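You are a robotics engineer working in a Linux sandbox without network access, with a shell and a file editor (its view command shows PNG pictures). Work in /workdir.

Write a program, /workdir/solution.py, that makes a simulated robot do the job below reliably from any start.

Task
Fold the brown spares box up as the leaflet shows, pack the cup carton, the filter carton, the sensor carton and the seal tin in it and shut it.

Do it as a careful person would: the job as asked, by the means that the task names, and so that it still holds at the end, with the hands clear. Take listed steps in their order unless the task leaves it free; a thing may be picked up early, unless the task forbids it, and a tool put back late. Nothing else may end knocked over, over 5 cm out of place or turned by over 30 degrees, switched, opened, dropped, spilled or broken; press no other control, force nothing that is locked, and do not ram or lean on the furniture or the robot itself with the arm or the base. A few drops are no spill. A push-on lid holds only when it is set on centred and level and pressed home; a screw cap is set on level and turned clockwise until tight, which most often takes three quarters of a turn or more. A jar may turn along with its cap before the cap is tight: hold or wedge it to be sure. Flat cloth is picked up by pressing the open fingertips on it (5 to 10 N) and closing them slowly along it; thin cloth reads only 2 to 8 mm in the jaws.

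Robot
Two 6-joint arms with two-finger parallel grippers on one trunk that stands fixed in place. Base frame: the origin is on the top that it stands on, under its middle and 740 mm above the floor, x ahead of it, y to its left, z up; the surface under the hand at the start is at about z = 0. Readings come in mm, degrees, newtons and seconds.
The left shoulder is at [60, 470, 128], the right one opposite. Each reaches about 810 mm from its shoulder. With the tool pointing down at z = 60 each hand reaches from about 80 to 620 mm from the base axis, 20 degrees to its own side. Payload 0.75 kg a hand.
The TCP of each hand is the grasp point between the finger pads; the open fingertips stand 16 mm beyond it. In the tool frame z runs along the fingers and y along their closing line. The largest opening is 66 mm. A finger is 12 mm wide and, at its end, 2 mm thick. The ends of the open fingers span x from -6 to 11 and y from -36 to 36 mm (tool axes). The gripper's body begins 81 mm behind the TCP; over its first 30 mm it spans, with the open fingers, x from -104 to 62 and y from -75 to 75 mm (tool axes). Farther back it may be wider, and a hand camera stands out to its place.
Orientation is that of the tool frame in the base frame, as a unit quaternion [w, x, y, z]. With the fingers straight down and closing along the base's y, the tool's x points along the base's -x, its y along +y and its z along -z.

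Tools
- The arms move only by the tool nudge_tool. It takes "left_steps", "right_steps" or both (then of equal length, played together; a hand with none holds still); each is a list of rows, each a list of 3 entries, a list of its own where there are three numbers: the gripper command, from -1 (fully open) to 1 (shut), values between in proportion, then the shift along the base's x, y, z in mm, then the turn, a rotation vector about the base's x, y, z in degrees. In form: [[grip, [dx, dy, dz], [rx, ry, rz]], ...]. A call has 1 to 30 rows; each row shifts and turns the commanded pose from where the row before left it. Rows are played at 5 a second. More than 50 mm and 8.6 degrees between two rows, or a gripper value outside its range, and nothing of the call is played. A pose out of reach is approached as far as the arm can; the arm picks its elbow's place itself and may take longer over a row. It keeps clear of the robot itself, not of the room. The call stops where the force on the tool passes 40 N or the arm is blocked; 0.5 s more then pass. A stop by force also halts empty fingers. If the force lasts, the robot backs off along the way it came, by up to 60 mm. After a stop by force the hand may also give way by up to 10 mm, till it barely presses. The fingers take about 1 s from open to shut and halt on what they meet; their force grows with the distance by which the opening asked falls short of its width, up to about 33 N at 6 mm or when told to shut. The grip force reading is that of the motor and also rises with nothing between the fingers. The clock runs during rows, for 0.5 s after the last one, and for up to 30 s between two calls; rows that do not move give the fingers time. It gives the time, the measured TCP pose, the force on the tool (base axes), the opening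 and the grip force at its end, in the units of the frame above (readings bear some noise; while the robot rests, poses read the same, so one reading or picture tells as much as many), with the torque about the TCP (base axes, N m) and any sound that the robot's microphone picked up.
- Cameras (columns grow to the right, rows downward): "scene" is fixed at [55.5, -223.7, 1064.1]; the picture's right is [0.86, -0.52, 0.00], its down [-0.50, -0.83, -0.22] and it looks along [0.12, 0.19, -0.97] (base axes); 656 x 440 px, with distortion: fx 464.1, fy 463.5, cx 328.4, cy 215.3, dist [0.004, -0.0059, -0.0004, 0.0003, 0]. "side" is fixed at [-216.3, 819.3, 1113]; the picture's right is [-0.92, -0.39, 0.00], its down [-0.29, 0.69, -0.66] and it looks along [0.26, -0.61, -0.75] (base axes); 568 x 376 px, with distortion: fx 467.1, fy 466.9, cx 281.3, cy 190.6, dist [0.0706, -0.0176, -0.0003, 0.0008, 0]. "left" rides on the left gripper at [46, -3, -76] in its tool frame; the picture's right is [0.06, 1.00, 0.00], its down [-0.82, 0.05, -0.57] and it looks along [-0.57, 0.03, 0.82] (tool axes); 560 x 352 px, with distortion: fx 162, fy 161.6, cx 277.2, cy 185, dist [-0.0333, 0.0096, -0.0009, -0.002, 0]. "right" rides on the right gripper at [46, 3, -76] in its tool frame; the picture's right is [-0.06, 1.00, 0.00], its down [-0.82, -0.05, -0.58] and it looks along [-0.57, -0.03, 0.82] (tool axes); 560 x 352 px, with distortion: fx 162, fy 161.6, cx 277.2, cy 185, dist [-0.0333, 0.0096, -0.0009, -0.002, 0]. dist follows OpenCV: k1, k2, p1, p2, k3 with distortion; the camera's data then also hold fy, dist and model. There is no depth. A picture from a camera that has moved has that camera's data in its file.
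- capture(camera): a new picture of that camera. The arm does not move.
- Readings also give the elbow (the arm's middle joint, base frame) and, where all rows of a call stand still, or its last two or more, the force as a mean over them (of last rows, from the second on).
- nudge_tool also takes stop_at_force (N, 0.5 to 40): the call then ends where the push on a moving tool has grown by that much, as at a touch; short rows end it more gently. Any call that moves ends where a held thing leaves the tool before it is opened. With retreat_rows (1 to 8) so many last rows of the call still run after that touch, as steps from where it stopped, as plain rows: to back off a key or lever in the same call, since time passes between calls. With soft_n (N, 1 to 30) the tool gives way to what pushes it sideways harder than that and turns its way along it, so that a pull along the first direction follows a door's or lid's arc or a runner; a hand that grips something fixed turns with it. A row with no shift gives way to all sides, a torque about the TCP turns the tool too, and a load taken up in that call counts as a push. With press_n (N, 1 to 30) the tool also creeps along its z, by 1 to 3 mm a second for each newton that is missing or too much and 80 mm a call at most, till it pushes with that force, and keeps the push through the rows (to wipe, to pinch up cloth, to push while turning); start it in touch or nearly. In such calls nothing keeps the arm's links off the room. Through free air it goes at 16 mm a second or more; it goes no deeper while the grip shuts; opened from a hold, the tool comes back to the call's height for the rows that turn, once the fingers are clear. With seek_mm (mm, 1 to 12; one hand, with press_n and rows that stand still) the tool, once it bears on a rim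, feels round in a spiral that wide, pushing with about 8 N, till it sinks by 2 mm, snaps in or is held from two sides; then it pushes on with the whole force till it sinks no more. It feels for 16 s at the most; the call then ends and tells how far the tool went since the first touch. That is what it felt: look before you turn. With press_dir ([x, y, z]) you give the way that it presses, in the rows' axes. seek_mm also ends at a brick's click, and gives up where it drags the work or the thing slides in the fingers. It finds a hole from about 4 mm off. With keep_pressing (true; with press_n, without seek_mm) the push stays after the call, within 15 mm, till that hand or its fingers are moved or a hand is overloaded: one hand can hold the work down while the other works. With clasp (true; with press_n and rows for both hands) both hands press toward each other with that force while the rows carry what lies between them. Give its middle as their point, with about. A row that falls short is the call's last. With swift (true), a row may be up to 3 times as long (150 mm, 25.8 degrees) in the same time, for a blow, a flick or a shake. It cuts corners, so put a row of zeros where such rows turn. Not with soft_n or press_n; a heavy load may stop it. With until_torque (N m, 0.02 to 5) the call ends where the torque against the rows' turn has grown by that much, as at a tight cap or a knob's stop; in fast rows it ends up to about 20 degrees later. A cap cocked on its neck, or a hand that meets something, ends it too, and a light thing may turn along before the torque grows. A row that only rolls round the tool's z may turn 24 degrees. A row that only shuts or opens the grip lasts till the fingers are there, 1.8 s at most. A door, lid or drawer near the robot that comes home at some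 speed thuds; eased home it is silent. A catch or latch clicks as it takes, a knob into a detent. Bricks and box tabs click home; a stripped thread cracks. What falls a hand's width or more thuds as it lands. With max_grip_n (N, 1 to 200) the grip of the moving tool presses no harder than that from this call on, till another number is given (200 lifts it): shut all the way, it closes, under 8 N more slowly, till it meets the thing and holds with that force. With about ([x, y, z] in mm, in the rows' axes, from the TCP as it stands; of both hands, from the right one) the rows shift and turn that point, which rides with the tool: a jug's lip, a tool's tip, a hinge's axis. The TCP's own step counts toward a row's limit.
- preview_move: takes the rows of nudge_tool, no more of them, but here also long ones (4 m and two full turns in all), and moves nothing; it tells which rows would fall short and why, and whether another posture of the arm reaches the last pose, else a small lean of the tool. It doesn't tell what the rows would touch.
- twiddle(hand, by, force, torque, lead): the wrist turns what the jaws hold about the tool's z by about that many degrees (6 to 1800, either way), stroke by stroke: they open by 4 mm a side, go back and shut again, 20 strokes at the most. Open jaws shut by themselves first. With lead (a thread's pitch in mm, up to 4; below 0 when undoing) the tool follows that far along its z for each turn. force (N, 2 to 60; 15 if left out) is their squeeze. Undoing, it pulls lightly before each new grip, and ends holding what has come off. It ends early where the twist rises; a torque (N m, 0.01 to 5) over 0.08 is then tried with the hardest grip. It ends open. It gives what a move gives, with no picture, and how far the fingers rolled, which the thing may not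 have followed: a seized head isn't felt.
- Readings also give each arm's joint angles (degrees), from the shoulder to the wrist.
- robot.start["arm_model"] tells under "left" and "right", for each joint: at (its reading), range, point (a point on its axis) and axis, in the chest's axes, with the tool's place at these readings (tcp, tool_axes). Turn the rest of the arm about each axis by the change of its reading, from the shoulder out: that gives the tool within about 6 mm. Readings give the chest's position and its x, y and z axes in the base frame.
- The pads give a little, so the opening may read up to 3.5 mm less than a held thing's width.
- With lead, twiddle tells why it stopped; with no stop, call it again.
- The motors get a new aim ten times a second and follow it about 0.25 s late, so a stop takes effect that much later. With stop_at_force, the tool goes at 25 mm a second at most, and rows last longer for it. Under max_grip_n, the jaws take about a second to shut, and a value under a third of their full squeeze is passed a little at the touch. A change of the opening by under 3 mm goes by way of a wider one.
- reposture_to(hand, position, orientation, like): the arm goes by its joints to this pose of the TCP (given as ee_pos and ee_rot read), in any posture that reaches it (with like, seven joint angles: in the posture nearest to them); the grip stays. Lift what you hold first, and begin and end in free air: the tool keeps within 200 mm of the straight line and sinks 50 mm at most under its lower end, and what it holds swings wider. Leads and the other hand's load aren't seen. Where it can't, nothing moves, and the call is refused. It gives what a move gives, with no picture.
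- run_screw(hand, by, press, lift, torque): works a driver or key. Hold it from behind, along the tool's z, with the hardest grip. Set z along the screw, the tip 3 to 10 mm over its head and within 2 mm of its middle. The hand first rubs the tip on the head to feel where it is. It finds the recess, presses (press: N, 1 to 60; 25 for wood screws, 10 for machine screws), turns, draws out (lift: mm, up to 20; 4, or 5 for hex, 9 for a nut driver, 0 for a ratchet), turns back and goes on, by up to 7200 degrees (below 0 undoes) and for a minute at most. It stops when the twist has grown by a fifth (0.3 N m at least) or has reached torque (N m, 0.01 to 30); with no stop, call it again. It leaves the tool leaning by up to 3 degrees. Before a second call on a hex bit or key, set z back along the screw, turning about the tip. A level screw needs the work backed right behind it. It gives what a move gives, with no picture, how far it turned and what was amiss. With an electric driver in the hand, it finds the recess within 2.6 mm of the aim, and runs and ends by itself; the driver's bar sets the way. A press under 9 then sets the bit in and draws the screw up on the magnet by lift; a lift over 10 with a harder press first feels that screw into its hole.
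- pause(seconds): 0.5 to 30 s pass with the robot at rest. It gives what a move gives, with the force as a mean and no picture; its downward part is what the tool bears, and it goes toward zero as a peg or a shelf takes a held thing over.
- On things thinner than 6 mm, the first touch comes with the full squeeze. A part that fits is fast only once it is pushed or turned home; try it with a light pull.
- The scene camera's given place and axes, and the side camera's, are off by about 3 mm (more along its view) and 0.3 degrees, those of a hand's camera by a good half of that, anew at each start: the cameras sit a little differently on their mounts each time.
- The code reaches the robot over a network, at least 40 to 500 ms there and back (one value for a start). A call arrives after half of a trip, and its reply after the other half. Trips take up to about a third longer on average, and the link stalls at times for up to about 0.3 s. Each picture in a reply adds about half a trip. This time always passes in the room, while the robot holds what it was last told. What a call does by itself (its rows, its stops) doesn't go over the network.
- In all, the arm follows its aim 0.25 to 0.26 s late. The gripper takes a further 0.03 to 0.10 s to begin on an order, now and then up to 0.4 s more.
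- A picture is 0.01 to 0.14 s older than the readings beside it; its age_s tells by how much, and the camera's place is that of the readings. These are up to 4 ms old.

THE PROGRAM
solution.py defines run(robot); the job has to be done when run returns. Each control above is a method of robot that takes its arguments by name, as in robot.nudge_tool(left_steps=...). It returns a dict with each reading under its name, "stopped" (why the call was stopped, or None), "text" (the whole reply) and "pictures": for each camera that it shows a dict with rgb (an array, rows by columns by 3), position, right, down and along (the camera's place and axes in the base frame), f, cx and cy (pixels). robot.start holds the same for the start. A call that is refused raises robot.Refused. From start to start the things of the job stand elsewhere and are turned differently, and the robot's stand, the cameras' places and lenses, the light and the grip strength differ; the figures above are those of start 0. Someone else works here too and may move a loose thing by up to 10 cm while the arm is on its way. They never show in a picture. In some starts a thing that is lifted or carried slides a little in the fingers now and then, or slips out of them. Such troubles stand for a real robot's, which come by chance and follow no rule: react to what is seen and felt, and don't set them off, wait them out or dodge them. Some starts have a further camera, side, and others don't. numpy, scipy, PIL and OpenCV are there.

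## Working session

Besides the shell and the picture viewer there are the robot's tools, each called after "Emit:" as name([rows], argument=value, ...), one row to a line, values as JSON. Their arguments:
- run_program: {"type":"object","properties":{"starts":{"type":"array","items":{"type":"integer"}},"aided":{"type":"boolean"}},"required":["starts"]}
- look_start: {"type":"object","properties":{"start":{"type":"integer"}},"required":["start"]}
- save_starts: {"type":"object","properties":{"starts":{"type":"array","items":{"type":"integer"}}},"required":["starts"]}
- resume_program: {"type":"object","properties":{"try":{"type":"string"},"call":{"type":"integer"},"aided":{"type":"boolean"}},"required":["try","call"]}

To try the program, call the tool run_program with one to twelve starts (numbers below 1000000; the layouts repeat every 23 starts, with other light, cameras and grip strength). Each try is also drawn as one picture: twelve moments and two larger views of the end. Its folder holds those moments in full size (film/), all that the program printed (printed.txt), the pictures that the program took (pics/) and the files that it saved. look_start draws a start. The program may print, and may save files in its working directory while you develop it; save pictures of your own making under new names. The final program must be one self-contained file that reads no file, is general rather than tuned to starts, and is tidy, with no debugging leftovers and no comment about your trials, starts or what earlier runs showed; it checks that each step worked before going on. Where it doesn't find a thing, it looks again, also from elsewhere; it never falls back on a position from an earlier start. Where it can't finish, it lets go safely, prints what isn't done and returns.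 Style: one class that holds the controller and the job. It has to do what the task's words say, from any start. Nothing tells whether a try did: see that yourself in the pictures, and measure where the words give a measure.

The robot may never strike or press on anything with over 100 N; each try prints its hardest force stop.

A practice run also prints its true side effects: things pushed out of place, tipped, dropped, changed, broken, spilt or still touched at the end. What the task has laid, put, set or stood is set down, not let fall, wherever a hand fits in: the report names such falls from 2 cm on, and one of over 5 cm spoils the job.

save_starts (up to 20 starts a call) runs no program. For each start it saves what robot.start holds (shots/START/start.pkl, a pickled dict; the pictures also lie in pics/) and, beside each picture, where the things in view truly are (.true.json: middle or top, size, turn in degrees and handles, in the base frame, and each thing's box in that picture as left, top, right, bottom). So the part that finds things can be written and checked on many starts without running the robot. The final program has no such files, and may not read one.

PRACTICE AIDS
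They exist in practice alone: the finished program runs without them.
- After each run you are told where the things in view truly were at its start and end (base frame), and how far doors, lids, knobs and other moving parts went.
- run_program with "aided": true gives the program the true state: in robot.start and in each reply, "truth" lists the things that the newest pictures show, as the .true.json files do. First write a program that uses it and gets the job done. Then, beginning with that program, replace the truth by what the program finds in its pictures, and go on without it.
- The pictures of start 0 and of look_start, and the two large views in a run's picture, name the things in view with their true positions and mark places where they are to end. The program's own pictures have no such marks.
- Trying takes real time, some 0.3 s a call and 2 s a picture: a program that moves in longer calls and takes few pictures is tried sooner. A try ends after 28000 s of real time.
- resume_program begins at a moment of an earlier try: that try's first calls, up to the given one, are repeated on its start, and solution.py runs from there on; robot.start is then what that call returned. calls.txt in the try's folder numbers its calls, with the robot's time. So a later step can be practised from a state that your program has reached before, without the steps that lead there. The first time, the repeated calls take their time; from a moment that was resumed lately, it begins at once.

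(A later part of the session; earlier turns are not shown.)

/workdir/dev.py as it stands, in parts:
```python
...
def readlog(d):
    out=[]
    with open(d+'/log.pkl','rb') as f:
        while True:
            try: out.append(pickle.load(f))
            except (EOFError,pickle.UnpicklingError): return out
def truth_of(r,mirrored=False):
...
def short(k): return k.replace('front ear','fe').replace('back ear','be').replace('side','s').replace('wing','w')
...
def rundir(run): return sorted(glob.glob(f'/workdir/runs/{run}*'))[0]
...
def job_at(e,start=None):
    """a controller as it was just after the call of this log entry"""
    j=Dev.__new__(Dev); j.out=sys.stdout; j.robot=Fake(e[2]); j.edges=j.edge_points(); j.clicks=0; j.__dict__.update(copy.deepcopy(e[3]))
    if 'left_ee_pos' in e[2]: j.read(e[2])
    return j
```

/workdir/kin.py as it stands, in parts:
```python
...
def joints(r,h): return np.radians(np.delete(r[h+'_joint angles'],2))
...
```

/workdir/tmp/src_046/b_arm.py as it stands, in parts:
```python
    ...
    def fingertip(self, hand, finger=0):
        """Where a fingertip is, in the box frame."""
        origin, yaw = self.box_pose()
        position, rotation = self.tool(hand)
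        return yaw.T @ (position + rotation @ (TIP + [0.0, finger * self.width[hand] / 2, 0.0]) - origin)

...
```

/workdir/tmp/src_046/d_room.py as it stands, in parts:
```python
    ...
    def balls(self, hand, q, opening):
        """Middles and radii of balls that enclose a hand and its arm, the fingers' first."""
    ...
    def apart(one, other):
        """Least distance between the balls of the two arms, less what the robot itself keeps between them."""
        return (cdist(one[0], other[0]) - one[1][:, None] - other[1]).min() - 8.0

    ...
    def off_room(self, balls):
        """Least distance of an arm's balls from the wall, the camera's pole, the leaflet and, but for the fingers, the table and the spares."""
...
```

```bash
cd /workdir; python3 show.py 046_start110 232 256 | grep -v "capture\|travel"; echo;  python3 show.py 046_start110 290 318 | grep "raise_back[12]"; echo; python3 show.py 046_start105 232 241 | grep -v "capture\|travel"; python3 - <<'E'
from dev import *
for d in sorted(glob.glob('runs/046*')):
    L=readlog(d); m=L[5][3]['mirrored']; ears={}
    for c,e in enumerate(L):
        t=truth_of(e[2],m)
        if e[0]=='pause' and e[4][0][0]=='raise_back' and e[1]['seconds']==6:
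            j=job_at(e); print(d[-3:],c,'back',t.get('back'),'lid',t.get('lid'),'flap',t.get('flap'),'tilt',t['box'][3],'tip',j.fingertip('left'),'F',j.force['left'].round(),'holder',j.fingertip('right'),j.force['right'].round(),ears)
        ears.update({short(k):v for k,v in t.items() if k.startswith('back ear')})
E
```

```text
239 raise_back18.tip_box8 r [95.3 19.6 24.5] err[-1 3 2] F[-6 -12 2] w29.5 box[191 1 3 0]
240 raise_back18.tip_box9 r [96.3 21.4 25.2] err[0 4 2] F[0 0 4] w2.6 box[190 1 3 0]
241 raise_back18.tip_box12 r [98.9 8. 43.9] err[2 0 -1] F[9 11 -3] w2.6 box[193 -8 3 12]
242 raise_back19 l [49.7 253.9 83.4] err[0 0 -4] F[2 1 5] w66.3 box[194 -8 2 12]
243 raise_back20 l [48.7 253.6 83.1] err[-1 0 -5] F[-2 0 1] w3.2 box[194 -9 2 12] lid=2 flap=14
244 raise_back22.set_down4 r [94.3 19.2 26.4] err[-2 2 3] F[2 4 16] w2.6 box[187 0 2 1] back=9 lid=17 flap=8
245 raise_back23 l [52.7 86.4 180.6] err[3 48 -8] F[-6 22 -19] w2.2 box[186 -4 4 7] back=10 lid=86 flap=-5 be+=68
246 raise_back23 l [54.2 43.7 178.] err[4 6 -10] F[-9 33 -21] w2.7 box[186 -7 5 10] lid=99 flap=-10
247 raise_back24.wait1 box[187 -7 5 10] be+=70
248 raise_back26 l [54.7 217.7 201.7] err[5 8 -12] F[0 -1 -8] w40.2 box[187 -4 2 5] back=-2 lid=53 flap=-1 s+=92
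249 raise_back28.release3 r [99.2 30.1 55.4] err[6 14 31] F[0 -1 -8] w30.0 box[188 -2 1 0] lid=49
250 raise_back28.release4 r [101.6 1.5 105.1] err[9 12 32] F[8 13 -1] w30.0 box[188 -2 1 0]
255 back_off11.reposture5 box[188 -2 1 0]
256 back_off11.reposture5 box[188 -2 1 0]

291 raise_back15.fold_ear17.twist8 l [-67.9 72.8 77.2] err[0 0 0] F[0 2 -8] w18.4 box[186 -6 1 0] be-=81
292 raise_back16.withdraw1.let_go5 r [55.8 -21.1 9.4] err[1 0 -3] F[-1 -1 -9] w0.0 box[187 -6 1 0]
293 raise_back16.withdraw1.let_go6 r [50. -34. 63.1] err[2 0 -2] F[-1 3 -6] w0.0 box[187 -6 1 0] lid=49
294 raise_back16.withdraw2.travel35 r [76.3 -191.8 280.3] err[2 0 -2] F[-1 0 -8] w0.0 box[187 -6 1 0]
295 raise_back17.prepare11.travel35 l [88.1 174.3 287.4] err[38 1 44] F[-7 13 -12] w65.7 box[187 -6 1 0]
296 raise_back17.prepare11.travel35 l [48.9 173.1 243.9] err[-1 0 1] F[7 -14 8] w65.7 box[187 -6 1 0]
304 raise_back18.tip_box8 r [96.5 17.3 22.8] err[0 0 0] F[-7 -12 2] w30.2 box[187 -6 1 0]
305 raise_back18.tip_box9 r [97.1 19.1 23.6] err[1 2 1] F[-5 -11 1] w1.7 box[187 -6 1 0]
306 raise_back18.tip_box12 r [95. 8.4 44.1] err[-2 0 -1] F[8 12 -5] w1.7 box[185 -13 2 13]
307 raise_back19 l [47.5 180. 182.4] err[-3 0 0] F[5 -12 5] w65.7 box[185 -13 2 13]
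308 raise_back20 l [49.4 180.9 182.5] err[-1 1 0] F[3 -7 0] w3.9 box[185 -12 1 13] back=-2 flap=25
309 raise_back22.set_down4 r [93.1 21.5 34.3] err[-3 4 11] F[6 14 24] w2.1 box[183 -1 2 7] back=16 lid=41 flap=23
310 raise_back23 l [51.2 183.6 154.] err[1 146 -34] F[-6 8 -2] w2.1 box[182 -9 1 1] back=14 lid=49 flap=4
311 raise_back23 l [52.2 38.7 189.1] err[2 1 1] F[-8 27 -13] w2.1 box[181 -9 1 1] back=59 lid=54 flap=-10 be+=87
312 raise_back24.wait1 box[181 -10 1 1]
313 raise_back26 l [49.6 208.8 212.] err[0 0 -2] F[-2 -1 -8] w40.2 box[182 -10 1 0] back=22 lid=45 flap=-2 be+=81
314 raise_back28.release3 r [90.6 14. 22.2] err[-1 -1 0] F[8 15 -4] w30.3 box[180 -10 1 0]
315 raise_back28.release4 r [89.1 -13.3 70.5] err[-3 -1 0] F[8 11 -2] w30.3 box[180 -10 1 0]
318 raise_back29.look3.capture2.wait1 box[180 -10 1 0]

233 raise_back18.tip_box8 r [95.8 16.5 24.3] err[-1 0 1] F[-7 -10 2] w30.1 box[197 -1 3 0] be-=81
234 raise_back18.tip_box9 r [95.8 19.7 24.2] err[-1 3 1] F[-4 -8 2] w1.9 box[196 -1 3 0]
235 raise_back18.tip_box12 r [98.5 5.7 46.1] err[2 -2 1] F[9 12 -5] w1.9 box[199 -9 2 13]
236 raise_back19 l [49.4 252.6 88.5] err[-1 -1 0] F[-2 2 5] w65.7 box[199 -9 2 13]
237 raise_back20 l [48.7 252.1 86.8] err[-1 -1 -2] F[1 -2 2] w2.3 box[199 -9 2 13] lid=2 flap=18
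238 raise_back22.set_down4 r [93.3 18.5 24.8] err[-3 1 2] F[5 10 17] w2.1 box[192 0 1 1] back=16 lid=9 flap=8
239 raise_back23 l [50.3 82.2 194.3] err[0 44 6] F[-6 15 -7] w2.1 box[192 -3 1 2] back=59 lid=36 flap=-2 be+=88
240 raise_back23 l [55.8 50.6 193.9] err[6 13 6] F[6 -17 12] w2.1 box[201 -15 6 3] back=63 lid=40 flap=0 STOP
241 back_off10.release3 l [55.1 52.4 189.1] err[-1 2 -5] F[3 -5 7] w17.9 box[201 -10 3 0] lid=36 flap=2
101 243 back 79.3 lid 28.6 flap -7.2 tilt 1 tip [ 49.8  36.5 188.4] F [-6. 15. -5.] holder [92.4 15.4 21.5] [ 1.  4. 19.] {'be+': 88.8, 'be-': 79.7}
102 225 back 78.0 lid 30.2 flap -7.2 tilt 2 tip [ 47.7  37.3 192. ] F [-4.  9. -2.] holder [93.8 16.2 22.2] [ 3.  4. 21.] {'be+': 88.9, 'be-': 79.9}
103 252 back 71.7 lid 37.9 flap -8.9 tilt 1 tip [ 47.3  37.  190.5] F [-5. 14. -4.] holder [92.2 15.5 22. ] [ 0.  2. 20.] {'be+': 88.4, 'be-': 80.4}
104 243 back 76.3 lid 32.4 flap -8.2 tilt 1 tip [ 48.5  37.  192. ] F [-6. 15. -7.] holder [91.4 15.6 23.3] [ 1.  3. 20.] {'be+': 88.6, 'be-': 79.6}
105 276 back 19.3 lid 12.8 flap None tilt 0 tip [74.8 42.8 27.2] F [-8.  6. -1.] holder [  2.1 -20.3   5.8] [ 1.  8. 20.] {'be+': 136.4, 'be-': 81.4}
105 291 back 18.7 lid None flap None tilt 0 tip [-75.8  45.4  25.7] F [ 1.  7. -1.] holder [ 54.6 -19.2   4.5] [ 3.  7. 23.] {'be+': 81.4, 'be-': 136.2}
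105 312 back 67.3 lid 42.0 flap -8.0 tilt 2 tip [ 50.3  37.7 192.9] F [-6. 15. -4.] holder [91.6 14.9 22.8] [ 1.  3. 22.] {'be+': 88.0, 'be-': 81.5}
106 245 back 71.1 lid 38.9 flap -9.3 tilt 2 tip [ 46.8  35.  190.1] F [-5. 14. -4.] holder [94.2 14.8 21.7] [ 2.  3. 18.] {'be+': 88.8, 'be-': 80.5}
107 262 back 81.7 lid 24.9 flap -6.2 tilt 1 tip [ 46.6  36.5 189.5] F [-6. 13. -5.] holder [91.8 15.2 23.3] [ 2.  5. 20.] {'be+': 89.1, 'be-': 79.9}
108 240 back 67.6 lid 43.1 flap -9.7 tilt 2 tip [ 47.6  36.8 188.4] F [-4.  9. -1.] holder [93.8 14.2 23.2] [ 4.  5. 22.] {'be+': 88.4, 'be-': 81.0}
109 261 back 81.8 lid 25.9 flap -7.2 tilt 0 tip [ 46.5  36.1 189.4] F [-6. 14. -5.] holder [90.6 16.1 20.2] [ 0.  4. 18.] {'be+': 88.9, 'be-': 80.2}
110 247 back 9.8 lid 99.8 flap -11.4 tilt 10 tip [ 54.4  44.  177.8] F [-1.  2. -0.] holder [93.  16.5 25.3] [ 1. -0.  1.] {'be+': 69.3, 'be-': 80.3}
110 274 back 0.1 lid None flap None tilt 0 tip [72.9 40.7 26.8] F [-5.  5. -0.] holder [ -1.1 -21.4   5.3] [ 2.  9. 20.] {'be+': 136.2, 'be-': 80.2}
110 290 back -0.0 lid None flap None tilt 0 tip [-75.2  43.5  25. ] F [ 0.  5. -3.] holder [ 54.4 -20.5   4.3] [ 3.  6. 22.] {'be+': 81.4, 'be-': 135.9}
110 312 back 60.0 lid 52.5 flap -10.5 tilt 1 tip [ 51.8  37.9 189.6] F [-6. 18. -9.] holder [92.2 14.7 22. ] [ 2.  2. 19.] {'be+': 87.1, 'be-': 80.9}
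111 265 back 68.3 lid 41.2 flap -9.0 tilt 2 tip [ 46.8  37.1 190. ] F [-6. 13. -4.] holder [93.8 15.2 23. ] [ 3.  3. 19.] {'be+': 88.6, 'be-': 80.0}
113 278 back 72.1 lid 38.4 flap -9.6 tilt 1 tip [ 46.9  35.2 189.6] F [-6. 14. -4.] holder [93.4 16.2 21.6] [ 1.  2. 18.] {'be+': 88.5, 'be-': 80.3}
```

```bash
cd /workdir; python3 - <<'E'
from dev import *
L=readlog('runs/046_start105')
for c in (239,240):
    e=L[c]; j=job_at(e); print(c,{short(k):v for k,v in truth_of(e[2]).items()}); print(np.degrees(j.joints['left']),np.degrees(j.order['left']),j.fingertip('right'),j.force['right'],'apart',j.apart(j.balls('left',j.joints['left'],0),j.balls('right',j.joints['right'],0)),'room',j.off_room(j.balls('left',j.joints['left'],0)))
    print([(np.round(r[1]).tolist(),np.round(r[2]).tolist()) for r in e[1]['left_steps']][-8:])
print(e[2]['text'][:200])
for r,a,b in (('046_start110',185,246),):
    L=readlog(rundir(r)); m=L[5][3]['mirrored']; last=None
    for c in range(a,b):
        t=truth_of(L[c][2],m)
        if 'back ear+' in t:
            v=[round(t.get(k,-999)) for k in ('side+','back ear+')]
            if last is None or abs(v[1]-last[1])>1: print(' ',c,[f'{n}{l}' for n,l in L[c][4]][-3:],v,np.round(t['box'])); last=v
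E
python3 show.py 046_start110 196 204
```

```text
239 {'front': 89.4, 'rim': 86.1, 'inner': 93.0, 'back': 58.7, 'lid': 36.1, 'flap': -1.5, 's+': 90.0, 'fe+': 89.6, 'be+': 87.6, 'w+': 0.2, 'box': [192.0, -3.0, 1.0, 2, 5.0]}
[63.6 14.8 73.4  2.5 94.  64.3] [ 67.   30.1  48.6  -0.3 109.3  67.6] [93.5 15.4 23.7] [ 1.8  4.3 21.6] apart 13.310256897833938 room 160.45478446905696
[([0.0, -8.0, 2.0], [2.0, 0.0, -0.0]), ([0.0, -8.0, 2.0], [2.0, 0.0, -0.0]), ([0.0, -8.0, 2.0], [2.0, 0.0, -0.0]), ([0.0, -8.0, 2.0], [2.0, 0.0, -0.0]), ([0.0, -8.0, 2.0], [2.0, 0.0, -0.0]), ([0.0, -8.0, 2.0], [2.0, 0.0, -0.0]), ([0.0, -8.0, 2.0], [2.0, 0.0, -0.0]), ([0.0, -7.0, -0.0], [1.0, 0.0, -0.0])]
240 {'front': 89.4, 'rim': 86.1, 'inner': 93.0, 'back': 62.6, 'lid': 39.9, 'flap': 0.2, 's+': 90.3, 'fe+': 89.6, 'be+': 88.0, 'w+': 0.2, 'box': [201.0, -15.0, 6.0, 3, 7.0]}
[ 65.9  30.   50.4  -0.7 110.5  67.6] [ 67.   30.1  48.6  -0.3 109.3  67.6] [100.2  10.6  23.6] [ 1.  -2.   1.6] apart -0.29243008669958215 room 140.65886385523572
[([0.0, -7.0, -0.0], [1.0, 0.0, -0.0]), ([0.0, -7.0, -0.0], [1.0, 0.0, -0.0]), ([0.0, -7.0, -0.0], [1.0, 0.0, -0.0]), ([0.0, -7.0, -0.0], [1.0, 0.0, -0.0]), ([0.0, -7.0, -0.0], [1.0, 0.0, -0.0]), ([0.0, -7.0, -0.0], [1.0, 0.0, -0.0])]
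time_s: 513.8
left_ee_pos: [250.2, 51.1, 211.5]
left_ee_rot: [-0.031, -0.016, 0.995, 0.089]
left_contact_force: [7.1, -16.5, 12.4]
left_torque: [0.39, -0.17, -0.01]
left_grip_width: 2.1
left_grasp_for
  185 ['fold_front11', 'look2', 'capture3'] [90, 81] [200.  95.   2.   0.   2.]
  200 ['fold_front18', 'release3', 'move4'] [91, 66] [198.  90.   2.   0.   2.]
  245 ['raise_back23', 'move4'] [89, 68] [186.  -4.   4.   7.  16.]
196 fold_front16 r [47.8 -60.1 16.] err[-2 -4 -8] F[-8 -14 4] w46.4 box[200 97 1 0] inner=40
197 fold_front16 r [49.3 -65.5 10.3] err[-1 -6 -9] F[-8 -15 3] w36.2 box[200 97 2 0] inner=59
198 fold_front16 r [49.8 -63.7 11.6] err[0 -2 -5] F[-8 -14 0] w28.9 box[200 97 2 0] inner=62
199 fold_front17 r [49.6 -63.3 11.4] err[0 0 0] F[10 25 1] w28.1 box[200 96 2 0]
200 fold_front18.release3 l [98. 16.8 22.7] err[3 -1 0] F[-1 1 -8] w20.0 box[198 90 2 0] inner=58 be+=66
201 fold_front18.release4 l [95. 47.6 67.8] err[0 3 -3] F[9 -9 -2] w20.0 box[198 90 2 0] inner=61
202 fold_front19.withdraw2.travel35 l [94.3 47.3 69.] err[28 -41 -213] F[-1 0 4] w20.0 box[198 90 2 0] rim=96 inner=58 STOP
203 fold_front19.withdraw2.travel35 l [66.7 90.1 280.3] err[0 1 -2] F[8 -11 8] w20.0 r [47.6 -65.5 12.9] err[-2 -2 1] F[-3 -7 -4] w27.2 box[198 91 2 1] be-=81
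204 fold_front20.lock_front7 r [46.7 -65.9 3.8] err[-1 0 -3] F[7 14 16] w29.8 box[198 89 1 0]
```

```bash
cd /workdir; wc src/*.py; ls; ls runs | tail -15
```

```text
  153  1036  7190 src/a_head.py
  232  1725 13888 src/b_arm.py
  305  2086 17872 src/c_see.py
   82   755  5701 src/c_zfind.py
  202  1451 12342 src/d_room.py
  144   847  7876 src/d_zseat.py
  227  1548 13525 src/e_fold.py
  171  1112 10249 src/f_lid.py
  165   949  8766 src/g_job.py
 1681 11509 97409 total
__pycache__
chk.py
dev.py
ed.py
exp1.py
hdr.py
kin.py
mk.py
mock.py
mockall.sh
pics
res.sh
runs
shots
show.py
solution.py
src
start0
tmp
tools.py
043_start20
044_start20
045_start20
046_start101
046_start102
046_start103
046_start104
046_start105
046_start106
046_start107
046_start108
046_start109
046_start110
046_start111
046_start113
```

```bash
cd /workdir; cat src/a_head.py src/c_zfind.py src/g_job.py
```

```text
"""Folds the brown spares box as its leaflet shows, packs the four spares in it and shuts it.

Everything is worked out in a frame in which the lid of the flat blank points to the left arm;
where it points to the right arm, readings, pictures and commands are mirrored.
Box frame: origin under the middle of the floor, x across the box, y toward the lid, z up.
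"""
import re
from collections import namedtuple
from contextlib import suppress
from itertools import product

import cv2
import numpy as np
from scipy.ndimage import map_coordinates
from scipy.spatial.distance import cdist
from scipy.spatial.transform import Rotation

HANDS = ("left", "right")
OTHER = {"left": "right", "right": "left"}
SIGN = {"left": -1, "right": 1}
MIRROR = np.diag([1.0, -1.0, 1.0])
FLANGE = np.array([[0.0, 0.0, 1.0], [0.0, 1.0, 0.0], [-1.0, 0.0, 0.0]])
LIMITS = np.radians([[-170, 170], [-50, 66], [24, 174], [-170, 170], [14, 122], [-170, 170]])
ENDS = np.radians([[-173, 173], [-100, 68.5], [5, 176.5], [-173, 173], [-100, 124.5], [-173, 173]])
UPRIGHT = np.radians([0.0, 0.0, 90.0, 0.0, 80.0, 0.0])
REST = np.radians([52.0, -6.0, 84.0, 0.0, 95.0, 0.0])
OPENING = 66.0
TIP = np.array([3.4, 0.0, 16.0])
STIFFNESS = np.array([115.0, 360.0, 290.0, 60.0, 140.0, 30.0])
LAG = np.array([[0.2, -0.05, 0.2, 0.2, 0.2, 0.25], [-0.2, -0.75, -0.95, -0.2, -0.4, -0.1]])

# Balls (x, y, z, radius) in the tool frame that enclose a finger, from its inner face, and the rest of the hand.
FINGER = np.array([[3, 2, 11, 5], [2, 4, 0, 9], [0, 9, -20, 14], [0, 15, -42, 21], [0, 16, -64, 23]], float)
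PALM = np.array([[x, y, -92, 22] for x in (-22, 17) for y in (-57, -20, 20, 57)]
                + [[50, 0, -84, 16], [-60, 0, -118, 30], [-95, 0, -124, 32]]
                + [[0, 0, z, 40] for z in (-130, -165, -200)], float)
CARD = 3.0
TABLE = np.array([175.0, 184.0, 168.0])
SPARES = {"cup carton": (56.0, 38.0, 22.0), "filter carton": (54.0, 34.0, 20.0),
          "sensor carton": (52.0, 32.0, 20.0), "seal tin": (42.0, 42.0, 19.0)}
BERTHS = {"cup carton": (42.0, 25.0), "sensor carton": (42.0, -22.0), "filter carton": (-42.0, 24.0), "seal tin": (-42.0, -21.0)}
TRAY = 4.0
TRIES = 5
LEANS = [(closing, across) for across in (0, 8, 16) for closing in (-1, 1)]

# stage of the work: (best pose of the box, the yaws that it may have)
SEATS = {"flat": ((205.0, 95.0, 0.0), range(-4, 11, 2)), "lid": ((195.0, 0.0, 3.0), range(1, 6))}

# name: (parent, first end of the crease, second end, the rest of the outline), all on the flat blank.
# Going from the first end to the second, the panel lies to the left, so a positive turn lifts it.
PANELS = {
    "floor": (None, (-96.5, -71.5), (96.5, -71.5), [(96.5, 71.5), (-96.5, 71.5)]),
    "front": ("floor", (97.0, -71.5), (-97.0, -71.5), [(-97.0, -120.0), (97.0, -120.0)]),
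    "rim": ("front", (93.5, -120.0), (-93.5, -120.0), [(-93.2, -126.7), (93.2, -126.7)]),
    "inner": ("rim", (93.2, -126.7), (-93.2, -126.7), [(-90.5, -172.0), (90.5, -172.0)]),
    "back": ("floor", (-96.0, 71.5), (96.0, 71.5), [(96.0, 119.5), (-96.0, 119.5)]),
    "lid": ("back", (-92.0, 119.5), (92.0, 119.5), [(92.0, 252.8), (-92.0, 252.8)]),
    "flap": ("lid", (-87.0, 252.8), (87.0, 252.8), [(75.0, 292.5), (-75.0, 292.5)]),
    "side+": ("floor", (96.5, 68.5), (96.5, -68.5), [(144.7, -68.5), (144.7, 68.5)]),
    "front ear+": ("side+", (142.3, -68.5), (100.0, -68.5), [(100.0, -128.3), (132.5, -128.3), (142.3, -107.0)]),
    "back ear+": ("side+", (100.0, 68.5), (142.3, 68.5), [(142.3, 103.0), (133.5, 123.5), (100.0, 123.5)]),
    "wing+": ("lid", (92.0, 244.5), (92.0, 125.5),
              [(101.0, 128.5), (112.0, 139.0), (123.0, 153.0), (132.5, 168.0), (132.5, 229.5)]),
}
PANELS.update({
    name[:-1] + "-": (parent.replace("+", "-"), (-b[0], b[1]), (-a[0], a[1]), [(-x, y) for x, y in rest[::-1]])
    for name, (parent, a, b, rest) in PANELS.items() if name.endswith("+")})
CREASES = [name for name in PANELS if name != "floor"]

# Layout of the estimated state. An arm: joint offsets, shift and turn of its foot, sag of three
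# joints, shift and turn of its camera. A fixed camera: shift and turn. The box: x, y, yaw. (mm, degrees)
SPREAD = {
    "left": [1.0, 1.0, 1.0, 3.0, 2.0, 2.0, 3.0, 3.0, 1.5, 0.4, 0.4, 0.2, 0.3, 0.4, 0.2, 2.0, 1.6, 2.2, 0.2, 0.2, 0.2],
    "scene": [3.0, 3.0, 5.0, 0.35, 0.35, 0.35],
    "box": [100.0, 100.0, 30.0],
}
SPREAD.update(right=SPREAD["left"], side=SPREAD["scene"], **{name: [0.3] for name in CREASES})
WANDER = [0.3] * 6 + [1.0] * 3 + [0.0] * 12
SLOT = {}
for _name, _spread in SPREAD.items():
    _first = sum(len(v) for v in SLOT.values())
    SLOT[_name] = np.arange(_first, _first + len(_spread))


def turn(vector):
    """Rotation matrix of a rotation vector in degrees."""
    return cv2.Rodrigues(np.radians(np.asarray(vector, float)))[0]


def turn_of(matrix):
    """Rotation vector in degrees of a rotation matrix."""
    return Rotation.from_matrix(matrix).as_rotvec(degrees=True)


def about(axis, angle):
    """Rotation matrix about the x, y or z axis (0, 1, 2) by an angle in radians."""
    c, s = np.cos(angle), np.sin(angle)
    if axis == 0:
        return np.array([[1, 0, 0], [0, c, -s], [0, s, c]])
    if axis == 1:
        return np.array([[c, 0, s], [0, 1, 0], [-s, 0, c]])
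    return np.array([[c, -s, 0], [s, c, 0], [0, 0, 1]])


def unit(vector):
    vector = np.asarray(vector, float)
    return vector / (np.linalg.norm(vector, axis=-1, keepdims=True) + 1e-12)


def aim(along, closing):
    """Tool orientation with the fingers along one direction and their closing line nearest another."""
    z = unit(along)
    y = unit(closing - np.dot(closing, z) * z)
    return np.array([np.cross(y, z), y, z]).T


def lean(across, along, closing):
    """Orientation of a tool that points down, its body leaning toward +x and +y by these angles."""
    return aim([-np.tan(np.radians(across)), -np.tan(np.radians(along)), -1.0], np.asarray(closing, float))


Stop = namedtuple("Stop", "point rotation finger opening push", defaults=[(0.0, 0.0, 0.0)])


class Trouble(Exception):
    """A step that cannot be carried out."""


class BoxJob:
    """The controller of both arms, the estimate of where everything is, and the job itself."""

    def __init__(self, robot):
        self.robot = robot
        self.mirrored = False
        spread = np.concatenate([SPREAD[name] for name in SLOT])
        self.state = np.zeros(len(spread))
        self.cover = np.diag(spread ** 2)
        self.joints, self.width, self.force = {}, {}, {}
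        self.order, self.goal = {}, {}
        self.grip = {hand: OPENING for hand in HANDS}
        self.way = {hand: np.zeros(6) for hand in HANDS}
        self.lead = {hand: np.zeros(6) for hand in HANDS}
        self.lag = {hand: LAG.copy() for hand in HANDS}
        self.pushing = {hand: np.zeros(3) for hand in HANDS}
        self.clicks = 0
        self.holding, self.way_down = {}, {}
        self.tries = 0
        self.gains = {}
        self.leaflet = None
        self.spares, self.packed = {}, set()
        self.fixed = [name for name in ("scene", "side") if name in robot.start["pictures"]]
        self.edges = self.edge_points()
        self.read(robot.start)

    # ------------------------------------------------------------------ finding things

    def locate(self, views, evidence, solids, near, reach, yaws, grain):
        """Where on the table, within reach of a point, solids cover most evidence: (share of a full match, x, y, yaw).

        Solids are (weight, corners) and are painted one over the other as the cameras would see them."""
        def shadows(eye, yaw):
            for weight, corners in solids:
                points = corners @ about(2, np.radians(yaw)).T + [*near, 0.0]
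                yield weight, eye[:2] + (points - eye)[:, :2] * eye[2] / np.maximum(eye[2] - points[:, 2:], 0.3 * eye[2]) - near

        scores, full = 0.0, 0.0
        for view, image in zip(views, evidence):
            camera = self.camera(view)
            half = int(max(np.abs(shadow).max() for yaw in yaws for _, shadow in shadows(camera[0], yaw)) / grain) + 2
            axis = grain * np.arange(-half - int(reach / grain), half + int(reach / grain) + 1)
            ground = np.stack(np.meshgrid(near[0] + axis, near[1] + axis, [0.0]), -1)[:, :, 0]
            plan = self.sample(image, self.project(view, camera, ground), 0.0).astype(np.float32)
            stamps = np.zeros((len(yaws), 2 * half + 1, 2 * half + 1), np.float32)
            for stamp, yaw in zip(stamps, yaws):
                for weight, shadow in shadows(camera[0], yaw):
                    cv2.fillConvexPoly(stamp, cv2.convexHull(np.int32(16 * (shadow / grain + half))), weight, shift=4)
            scores = scores + np.array([cv2.matchTemplate(plan, stamp, cv2.TM_CCORR) for stamp in stamps])
            full = full + np.abs(stamps).sum((1, 2))[:, None, None]
        scores = scores / full
        turned, row, column = np.unravel_index(scores.argmax(), scores.shape)
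        return (float(scores.max()), *(near + grain * (np.array([column, row]) - int(reach / grain))), yaws[turned])

    def find_box(self, views):
        """Looks for the box, in the shape that it is thought to have, all over the table."""
        panels = [shift + np.array([[*corner, z] for corner in self.outline(name) for z in (0.0, CARD)]) @ rotation.T
                  for name, (shift, rotation) in self.frames(local=True).items()]
        ring = np.array([[-14.0, -14.0, 0.0], [14.0, -14.0, 0.0], [14.0, 14.0, 0.0], [-14.0, 14.0, 0.0]])
        solids = [(-1.0, (panel[:, None] + ring).reshape(-1, 3)) for panel in panels] + [(1.0, panel) for panel in panels]
        evidence = [view["card"] for view in views]
        _, x, y, yaw = self.locate(views, evidence, solids, np.array([180.0, 0.0]), 260.0, np.arange(-180, 180, 5), 5.0)
        share, *pose = self.locate(views, evidence, solids, np.array([x, y]), 30.0, yaw + np.arange(-6, 7), 2.0)
        return share, np.array(pose)

    def find_leaflet(self, views):
        """Finds the foot of the leaflet, a white board that leans back by 30 degrees."""
        def board(half, low, high):
            return np.array([[x, y, 0.0] for x in (-half, half) for y in (low, high)]) @ turn([60, 0, 0]).T

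        front = np.array([[x, y, 0.0] for x in (-235.0, 235.0) for y in (-25.0, 0.0)])
        solids = [(-1.0, np.vstack([front, board(235.0, 0.0, 150.0)])), (1.0, board(210.0, 0.0, 150.0)), (0.3, board(190.0, 20.0, 150.0))]
        evidence = [(view["light"] > 110.0) * np.where(view["brown"] > 0.14, -0.3, np.clip((view["red"] + 0.01) / 0.02, -1.0, 1.0))
                    for view in views]
        _, x, y, yaw = self.locate(views, evidence, solids, np.array([150.0, 0.0]), 340.0, np.arange(-180, 180, 5), 6.0)
        share, x, y, yaw = self.locate(views, evidence, solids, np.array([x, y]), 50.0, yaw + np.arange(-6, 7), 2.5)
        if share > 0.15:
            self.leaflet = (np.array([x, y, 0.0]), turn([0, 0, yaw]) @ turn([60, 0, 0]))
        return share

    @staticmethod
    def colour_of(name, view):
        """For each pixel how much it looks like a spare, from -1 to 1."""
        light = view["light"]
        red, green = (view[band] * (light + 20.0) / 170.0 for band in ("red", "green"))
        tests = {"cup carton": [(-red - green - 0.21) / 0.1],
                 "seal tin": [(-red - 0.14) / 0.05, (green + 0.05) / 0.05],
                 "sensor carton": [(green - 1.5 * red - 0.04) / 0.04, (green - 0.2) / 0.06, (red + 0.03) / 0.03],
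                 "filter carton": [(light - 110.0) / 25.0, (red + 0.07) / 0.02, (red - green + 0.085) / 0.03, (0.08 - green) / 0.04]}
        return np.maximum(np.clip(np.min(tests[name], 0), -1.0, 1.0), np.clip((light - 210.0) / 20.0, -1.0, 0.3))

    def find_spare(self, name, views, near, reach):
        """Looks for a spare near a point: (share of a full match, middle, yaw, size as it lies)."""
        def solid(size, margin):
            if name == "seal tin":
                plan = [(size[0] / 2 + margin) * np.array([np.cos(a), np.sin(a)]) for a in np.radians(range(0, 360, 20))]
            else:
                plan = [(np.array(size[:2]) / 2 + margin) * corner for corner in product((-1, 1), (-1, 1))]
            return np.array([[*corner, z] for corner in plan for z in (TRAY, TRAY + size[2])])

        evidence, size = [self.colour_of(name, view) for view in views], SPARES[name]
        solids = [(-1.0, solid(size, 8.0)), (1.0, solid(size, 0.0))]
        _, x, y, yaw = self.locate(views, evidence, solids, near, reach, [0] if name == "seal tin" else np.arange(0, 180, 15), 3.0)
        for _ in range(2):
            share, x, y, yaw = self.locate(views, evidence, solids, np.array([x, y]), 14.0,
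                                           [0] if name == "seal tin" else yaw + np.arange(-12, 13, 2), 1.0)
        return share, np.array([x, y]), yaw

    # ------------------------------------------------------------------ packing

    def spot_spare(self, name):
        """Finds a spare with the right hand's camera, else with the fixed cameras, else with these from a clear view."""
        if name in self.spares:
            share, *place = self.find_spare(name, [self.capture("right")], self.spares[name][0], 45.0)
            if share > 0.45:
                self.spares[name] = tuple(place)
                return True
        self.spares.pop(name, None)
        self.park()
        self.survey([self.capture(camera) for camera in self.fixed])
        if name not in self.spares:
            raise Trouble(f"the {name} is not to be seen")
        return False

    def packing_plan(self, name, side, start, end, tilt):
        """Picks a spare up across its length or width (side 0, 1) with the jaws at one yaw and sets it in its berth at another."""
        origin, yaw = self.box_pose()
        source, berth = (yaw.T @ ([*self.spares[name][0], 0.0] - origin))[:2], np.array(BERTHS[name])
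        width, deep = SPARES[name][side], 6.0 + 0.04 * abs(tilt)

        def at(point, height, angle, opening, back=0.0):
            rotation = turn([0, 0, angle]) @ turn([0, tilt, 0]) @ turn([180, 0, 0])
            ahead = 4.0 * np.tan(np.radians(tilt)) * turn([0, 0, angle])[:, 0]
            return Stop(np.array([*point, height]) - ahead - back * rotation[:, 2], rotation, 0, min(opening, OPENING))

        via = np.array([max((source[0] + berth[0]) / 2, -10.0), (source[1] + berth[1]) / 2])
        return [at(source, TRAY + deep, start, OPENING, 60.0), at(source, TRAY + deep, start, width + 20.0, 24.0),
                at(source, TRAY + deep, start, width + 20.0), at(source, TRAY + deep, start, width - 12.0),
                at(source, 44.0, start, width - 12.0), at(via, 72.0, (start + end) / 2, width - 12.0), at(berth, 72.0, end, width - 12.0),
                at(berth, CARD + deep - 1.0, end, width - 12.0), at(berth, CARD + deep - 0.5, end, width + 6.0), at(berth, 75.0, end, width + 6.0)]

    def grips(self, name):
        """The ways, as packing_plan takes them, in which a spare can be taken and set down clear of the walls."""
        yaw = (self.spares[name][1] - self.state[SLOT["box"]][2] + 90.0) % 180.0 - 90.0
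        if name == "seal tin":
            yaws = [(1, start, end) for end in (-90, 90, -270, 270, 0, -180, 180) for start in range(-180, 180, 45)]
        else:
            yaws = [(side, yaw + start + 90 - 90 * side, end + 90 - 90 * side) for side in (1, 0) for start in (0, -180) for end in (0, -180, 180, -360)]
        grips = [(side, start, end + skew, tilt) for skew, tilt in [(0, 0), *product((0, -12, 12), (15, -15, 28, -28, 38, -38))]
                 for side, start, end in yaws if abs(end - start) <= 250]

        def clear(grip):
            swept = self.swept("right", self.packing_plan(name, *grip)[8:9])[0]
            return swept and self.off_shapes(swept[0], [{}]) > -7.0

        return list(filter(clear, grips))

    def in_berth(self, name):
        origin, yaw = self.box_pose()
        return np.abs((yaw.T @ ([*self.spares[name][0], 0.0] - origin))[:2] - BERTHS[name]).max() < 12.0

    def pack(self, name):
        """Takes a spare from where it lies and sets it down in its berth in the box."""
        self.withdraw("left", 20.0)
        if name not in self.spares:
            self.spot_spare(name)
        for _ in range(5):
            if self.in_berth(name):
                self.packed.add(name)
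                return
            grip = self.choose("right", {grip: self.packing_plan(name, *grip) for grip in self.grips(name)}, (), ())[0]
            self.let_go("right")
            self.travel("right", self.posture("right", self.packing_plan(name, *grip)[0], True), OPENING)
            before = self.spares[name]
            if self.spot_spare(name) and np.linalg.norm(self.spares[name][0] - before[0]) < 15.0:
                break
        else:
            raise Trouble(f"the {name} is not where it was seen")
        if name != "seal tin":
            grip = (grip[0], grip[1] + (self.spares[name][1] - before[1] + 90.0) % 180.0 - 90.0, *grip[2:])
        stops, width = self.packing_plan(name, *grip), SPARES[name][grip[0]]
        self.move("right", stops[1:2], 12.0, True)
        self.move("right", stops[2:3], 6.0, True)
        self.move("right", stops[3:4] * 5, max_grip_n=22)
        del self.spares[name]
        self.check_grip("right", name, width)
        self.way_down["right"] = stops[6:2:-1]
        self.move("right", stops[4:7], 14.0, again=0)
        self.check_grip("right", name, width)
        if self.look("right") > 20.0:
            self.move("right", stops[6:7], 14.0, again=0)
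        self.move("right", [stops[7]._replace(point=stops[7].point + [0.0, 0.0, 26.0])], 10.0, again=0)
        self.move("right", stops[7:8], 4.0, again=0)
        self.way_down.clear()
        self.move("right", stops[8:9] * 3, max_grip_n=200)
        self.move("right", stops[9:], 12.0, True)
        self.move("right", [stops[9]._replace(opening=OPENING)])
        origin, yaw = self.box_pose()
        self.spares[name] = ((origin + yaw @ [*BERTHS[name], 0.0])[:2], self.state[SLOT["box"]][2])
        self.spot_spare(name)
        if not self.in_berth(name):
            raise Trouble(f"the {name} does not lie in its place")
        self.packed.add(name)

    # ------------------------------------------------------------------ the job

    def back_off(self):
        """Sets down what is lifted, opens both hands and takes them clear of the box."""
        for hand in HANDS:
            with suppress(Trouble, self.robot.Refused):
                self.set_down(hand)
        for hand in HANDS:
            with suppress(Trouble, self.robot.Refused):
                self.let_go(hand)
                balls = self.balls(hand, self.joints[hand], self.width[hand])
                if self.gripping(hand) or min(self.off_card(balls, self.frames()), balls[0][:, 2].min()) < 25.0:
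                    self.release(hand, min(self.width[hand] + 16.0, OPENING) if self.clicks else OPENING)
                self.reposture(hand, self.at_ease(hand))
        self.park()

    def attempt(self, stage, step, arguments, creases):
        """Carries out a step. Where it goes wrong, backs off, looks at everything afresh and tries again."""
        for self.tries in range(TRIES):
            try:
                if self.tries:
                    self.back_off()
                    self.loosen(box=[10.0, 10.0, 4.0])
                    self.look(doubtful=creases)
                    self.survey([self.capture(name) for name in self.fixed])
                if stage:
                    self.bring_box(self.seat(stage), 10.0 if self.tries else 17.0)
                return step(*arguments)
            except (Trouble, self.robot.Refused) as trouble:
                self.log("TROUBLE", trouble)
                if self.tries == TRIES - 1:
                    raise Trouble(str(trouble)) from trouble

    def steps(self):
        """The job in its order: what is to be done, where the box has to be, the method, and the creases that it bends."""
        for hand in HANDS:
            yield "calibrate a hand", None, self.calibrate, (hand,), []
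        for sign in "+-":
            yield "fold a side up", "flat", self.fold_side, (sign,), ["side" + sign]
        for end, sign in product(("back", "front"), "+-"):
            yield f"fold a {end} ear in", "flat", self.fold_ear, (end, sign), [f"{end} ear{sign}"]
        yield "fold and lock the front wall", "flat", self.fold_front, (), ["front", "rim", "inner"]
        yield "raise the back wall", "lid", self.raise_back, (), ["back", "lid", "flap"]
        yield "square the back wall", "lid", self.square_back, (), ["back", "lid"]
        for sign in "-+":
            yield "fold a wing in", None, self.fold_wing, (sign,), ["back", "lid", "wing" + sign]
        yield "fold the flap", "lid", self.fold_flap, (), ["back", "lid", "flap"]
        for name in SPARES:
            yield f"pack the {name}", "lid", self.pack, (name,), []
        yield "shut the lid", "lid", self.shut, (), ["back", "lid", "flap"]

    def run(self):
        undone = list(self.steps())
        try:
            self.begin()
            while undone:
                self.attempt(*undone[0][1:])
                undone.pop(0)
        except (Trouble, self.robot.Refused) as trouble:
            print(f"Stopped, because {trouble}. Not done: {'; '.join(step[0] for step in undone)}.")
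        try:
            self.back_off()
        except (Trouble, self.robot.Refused) as trouble:
            print(f"The hands could not be taken clear: {trouble}.")


def run(robot):
    BoxJob(robot).run()
```

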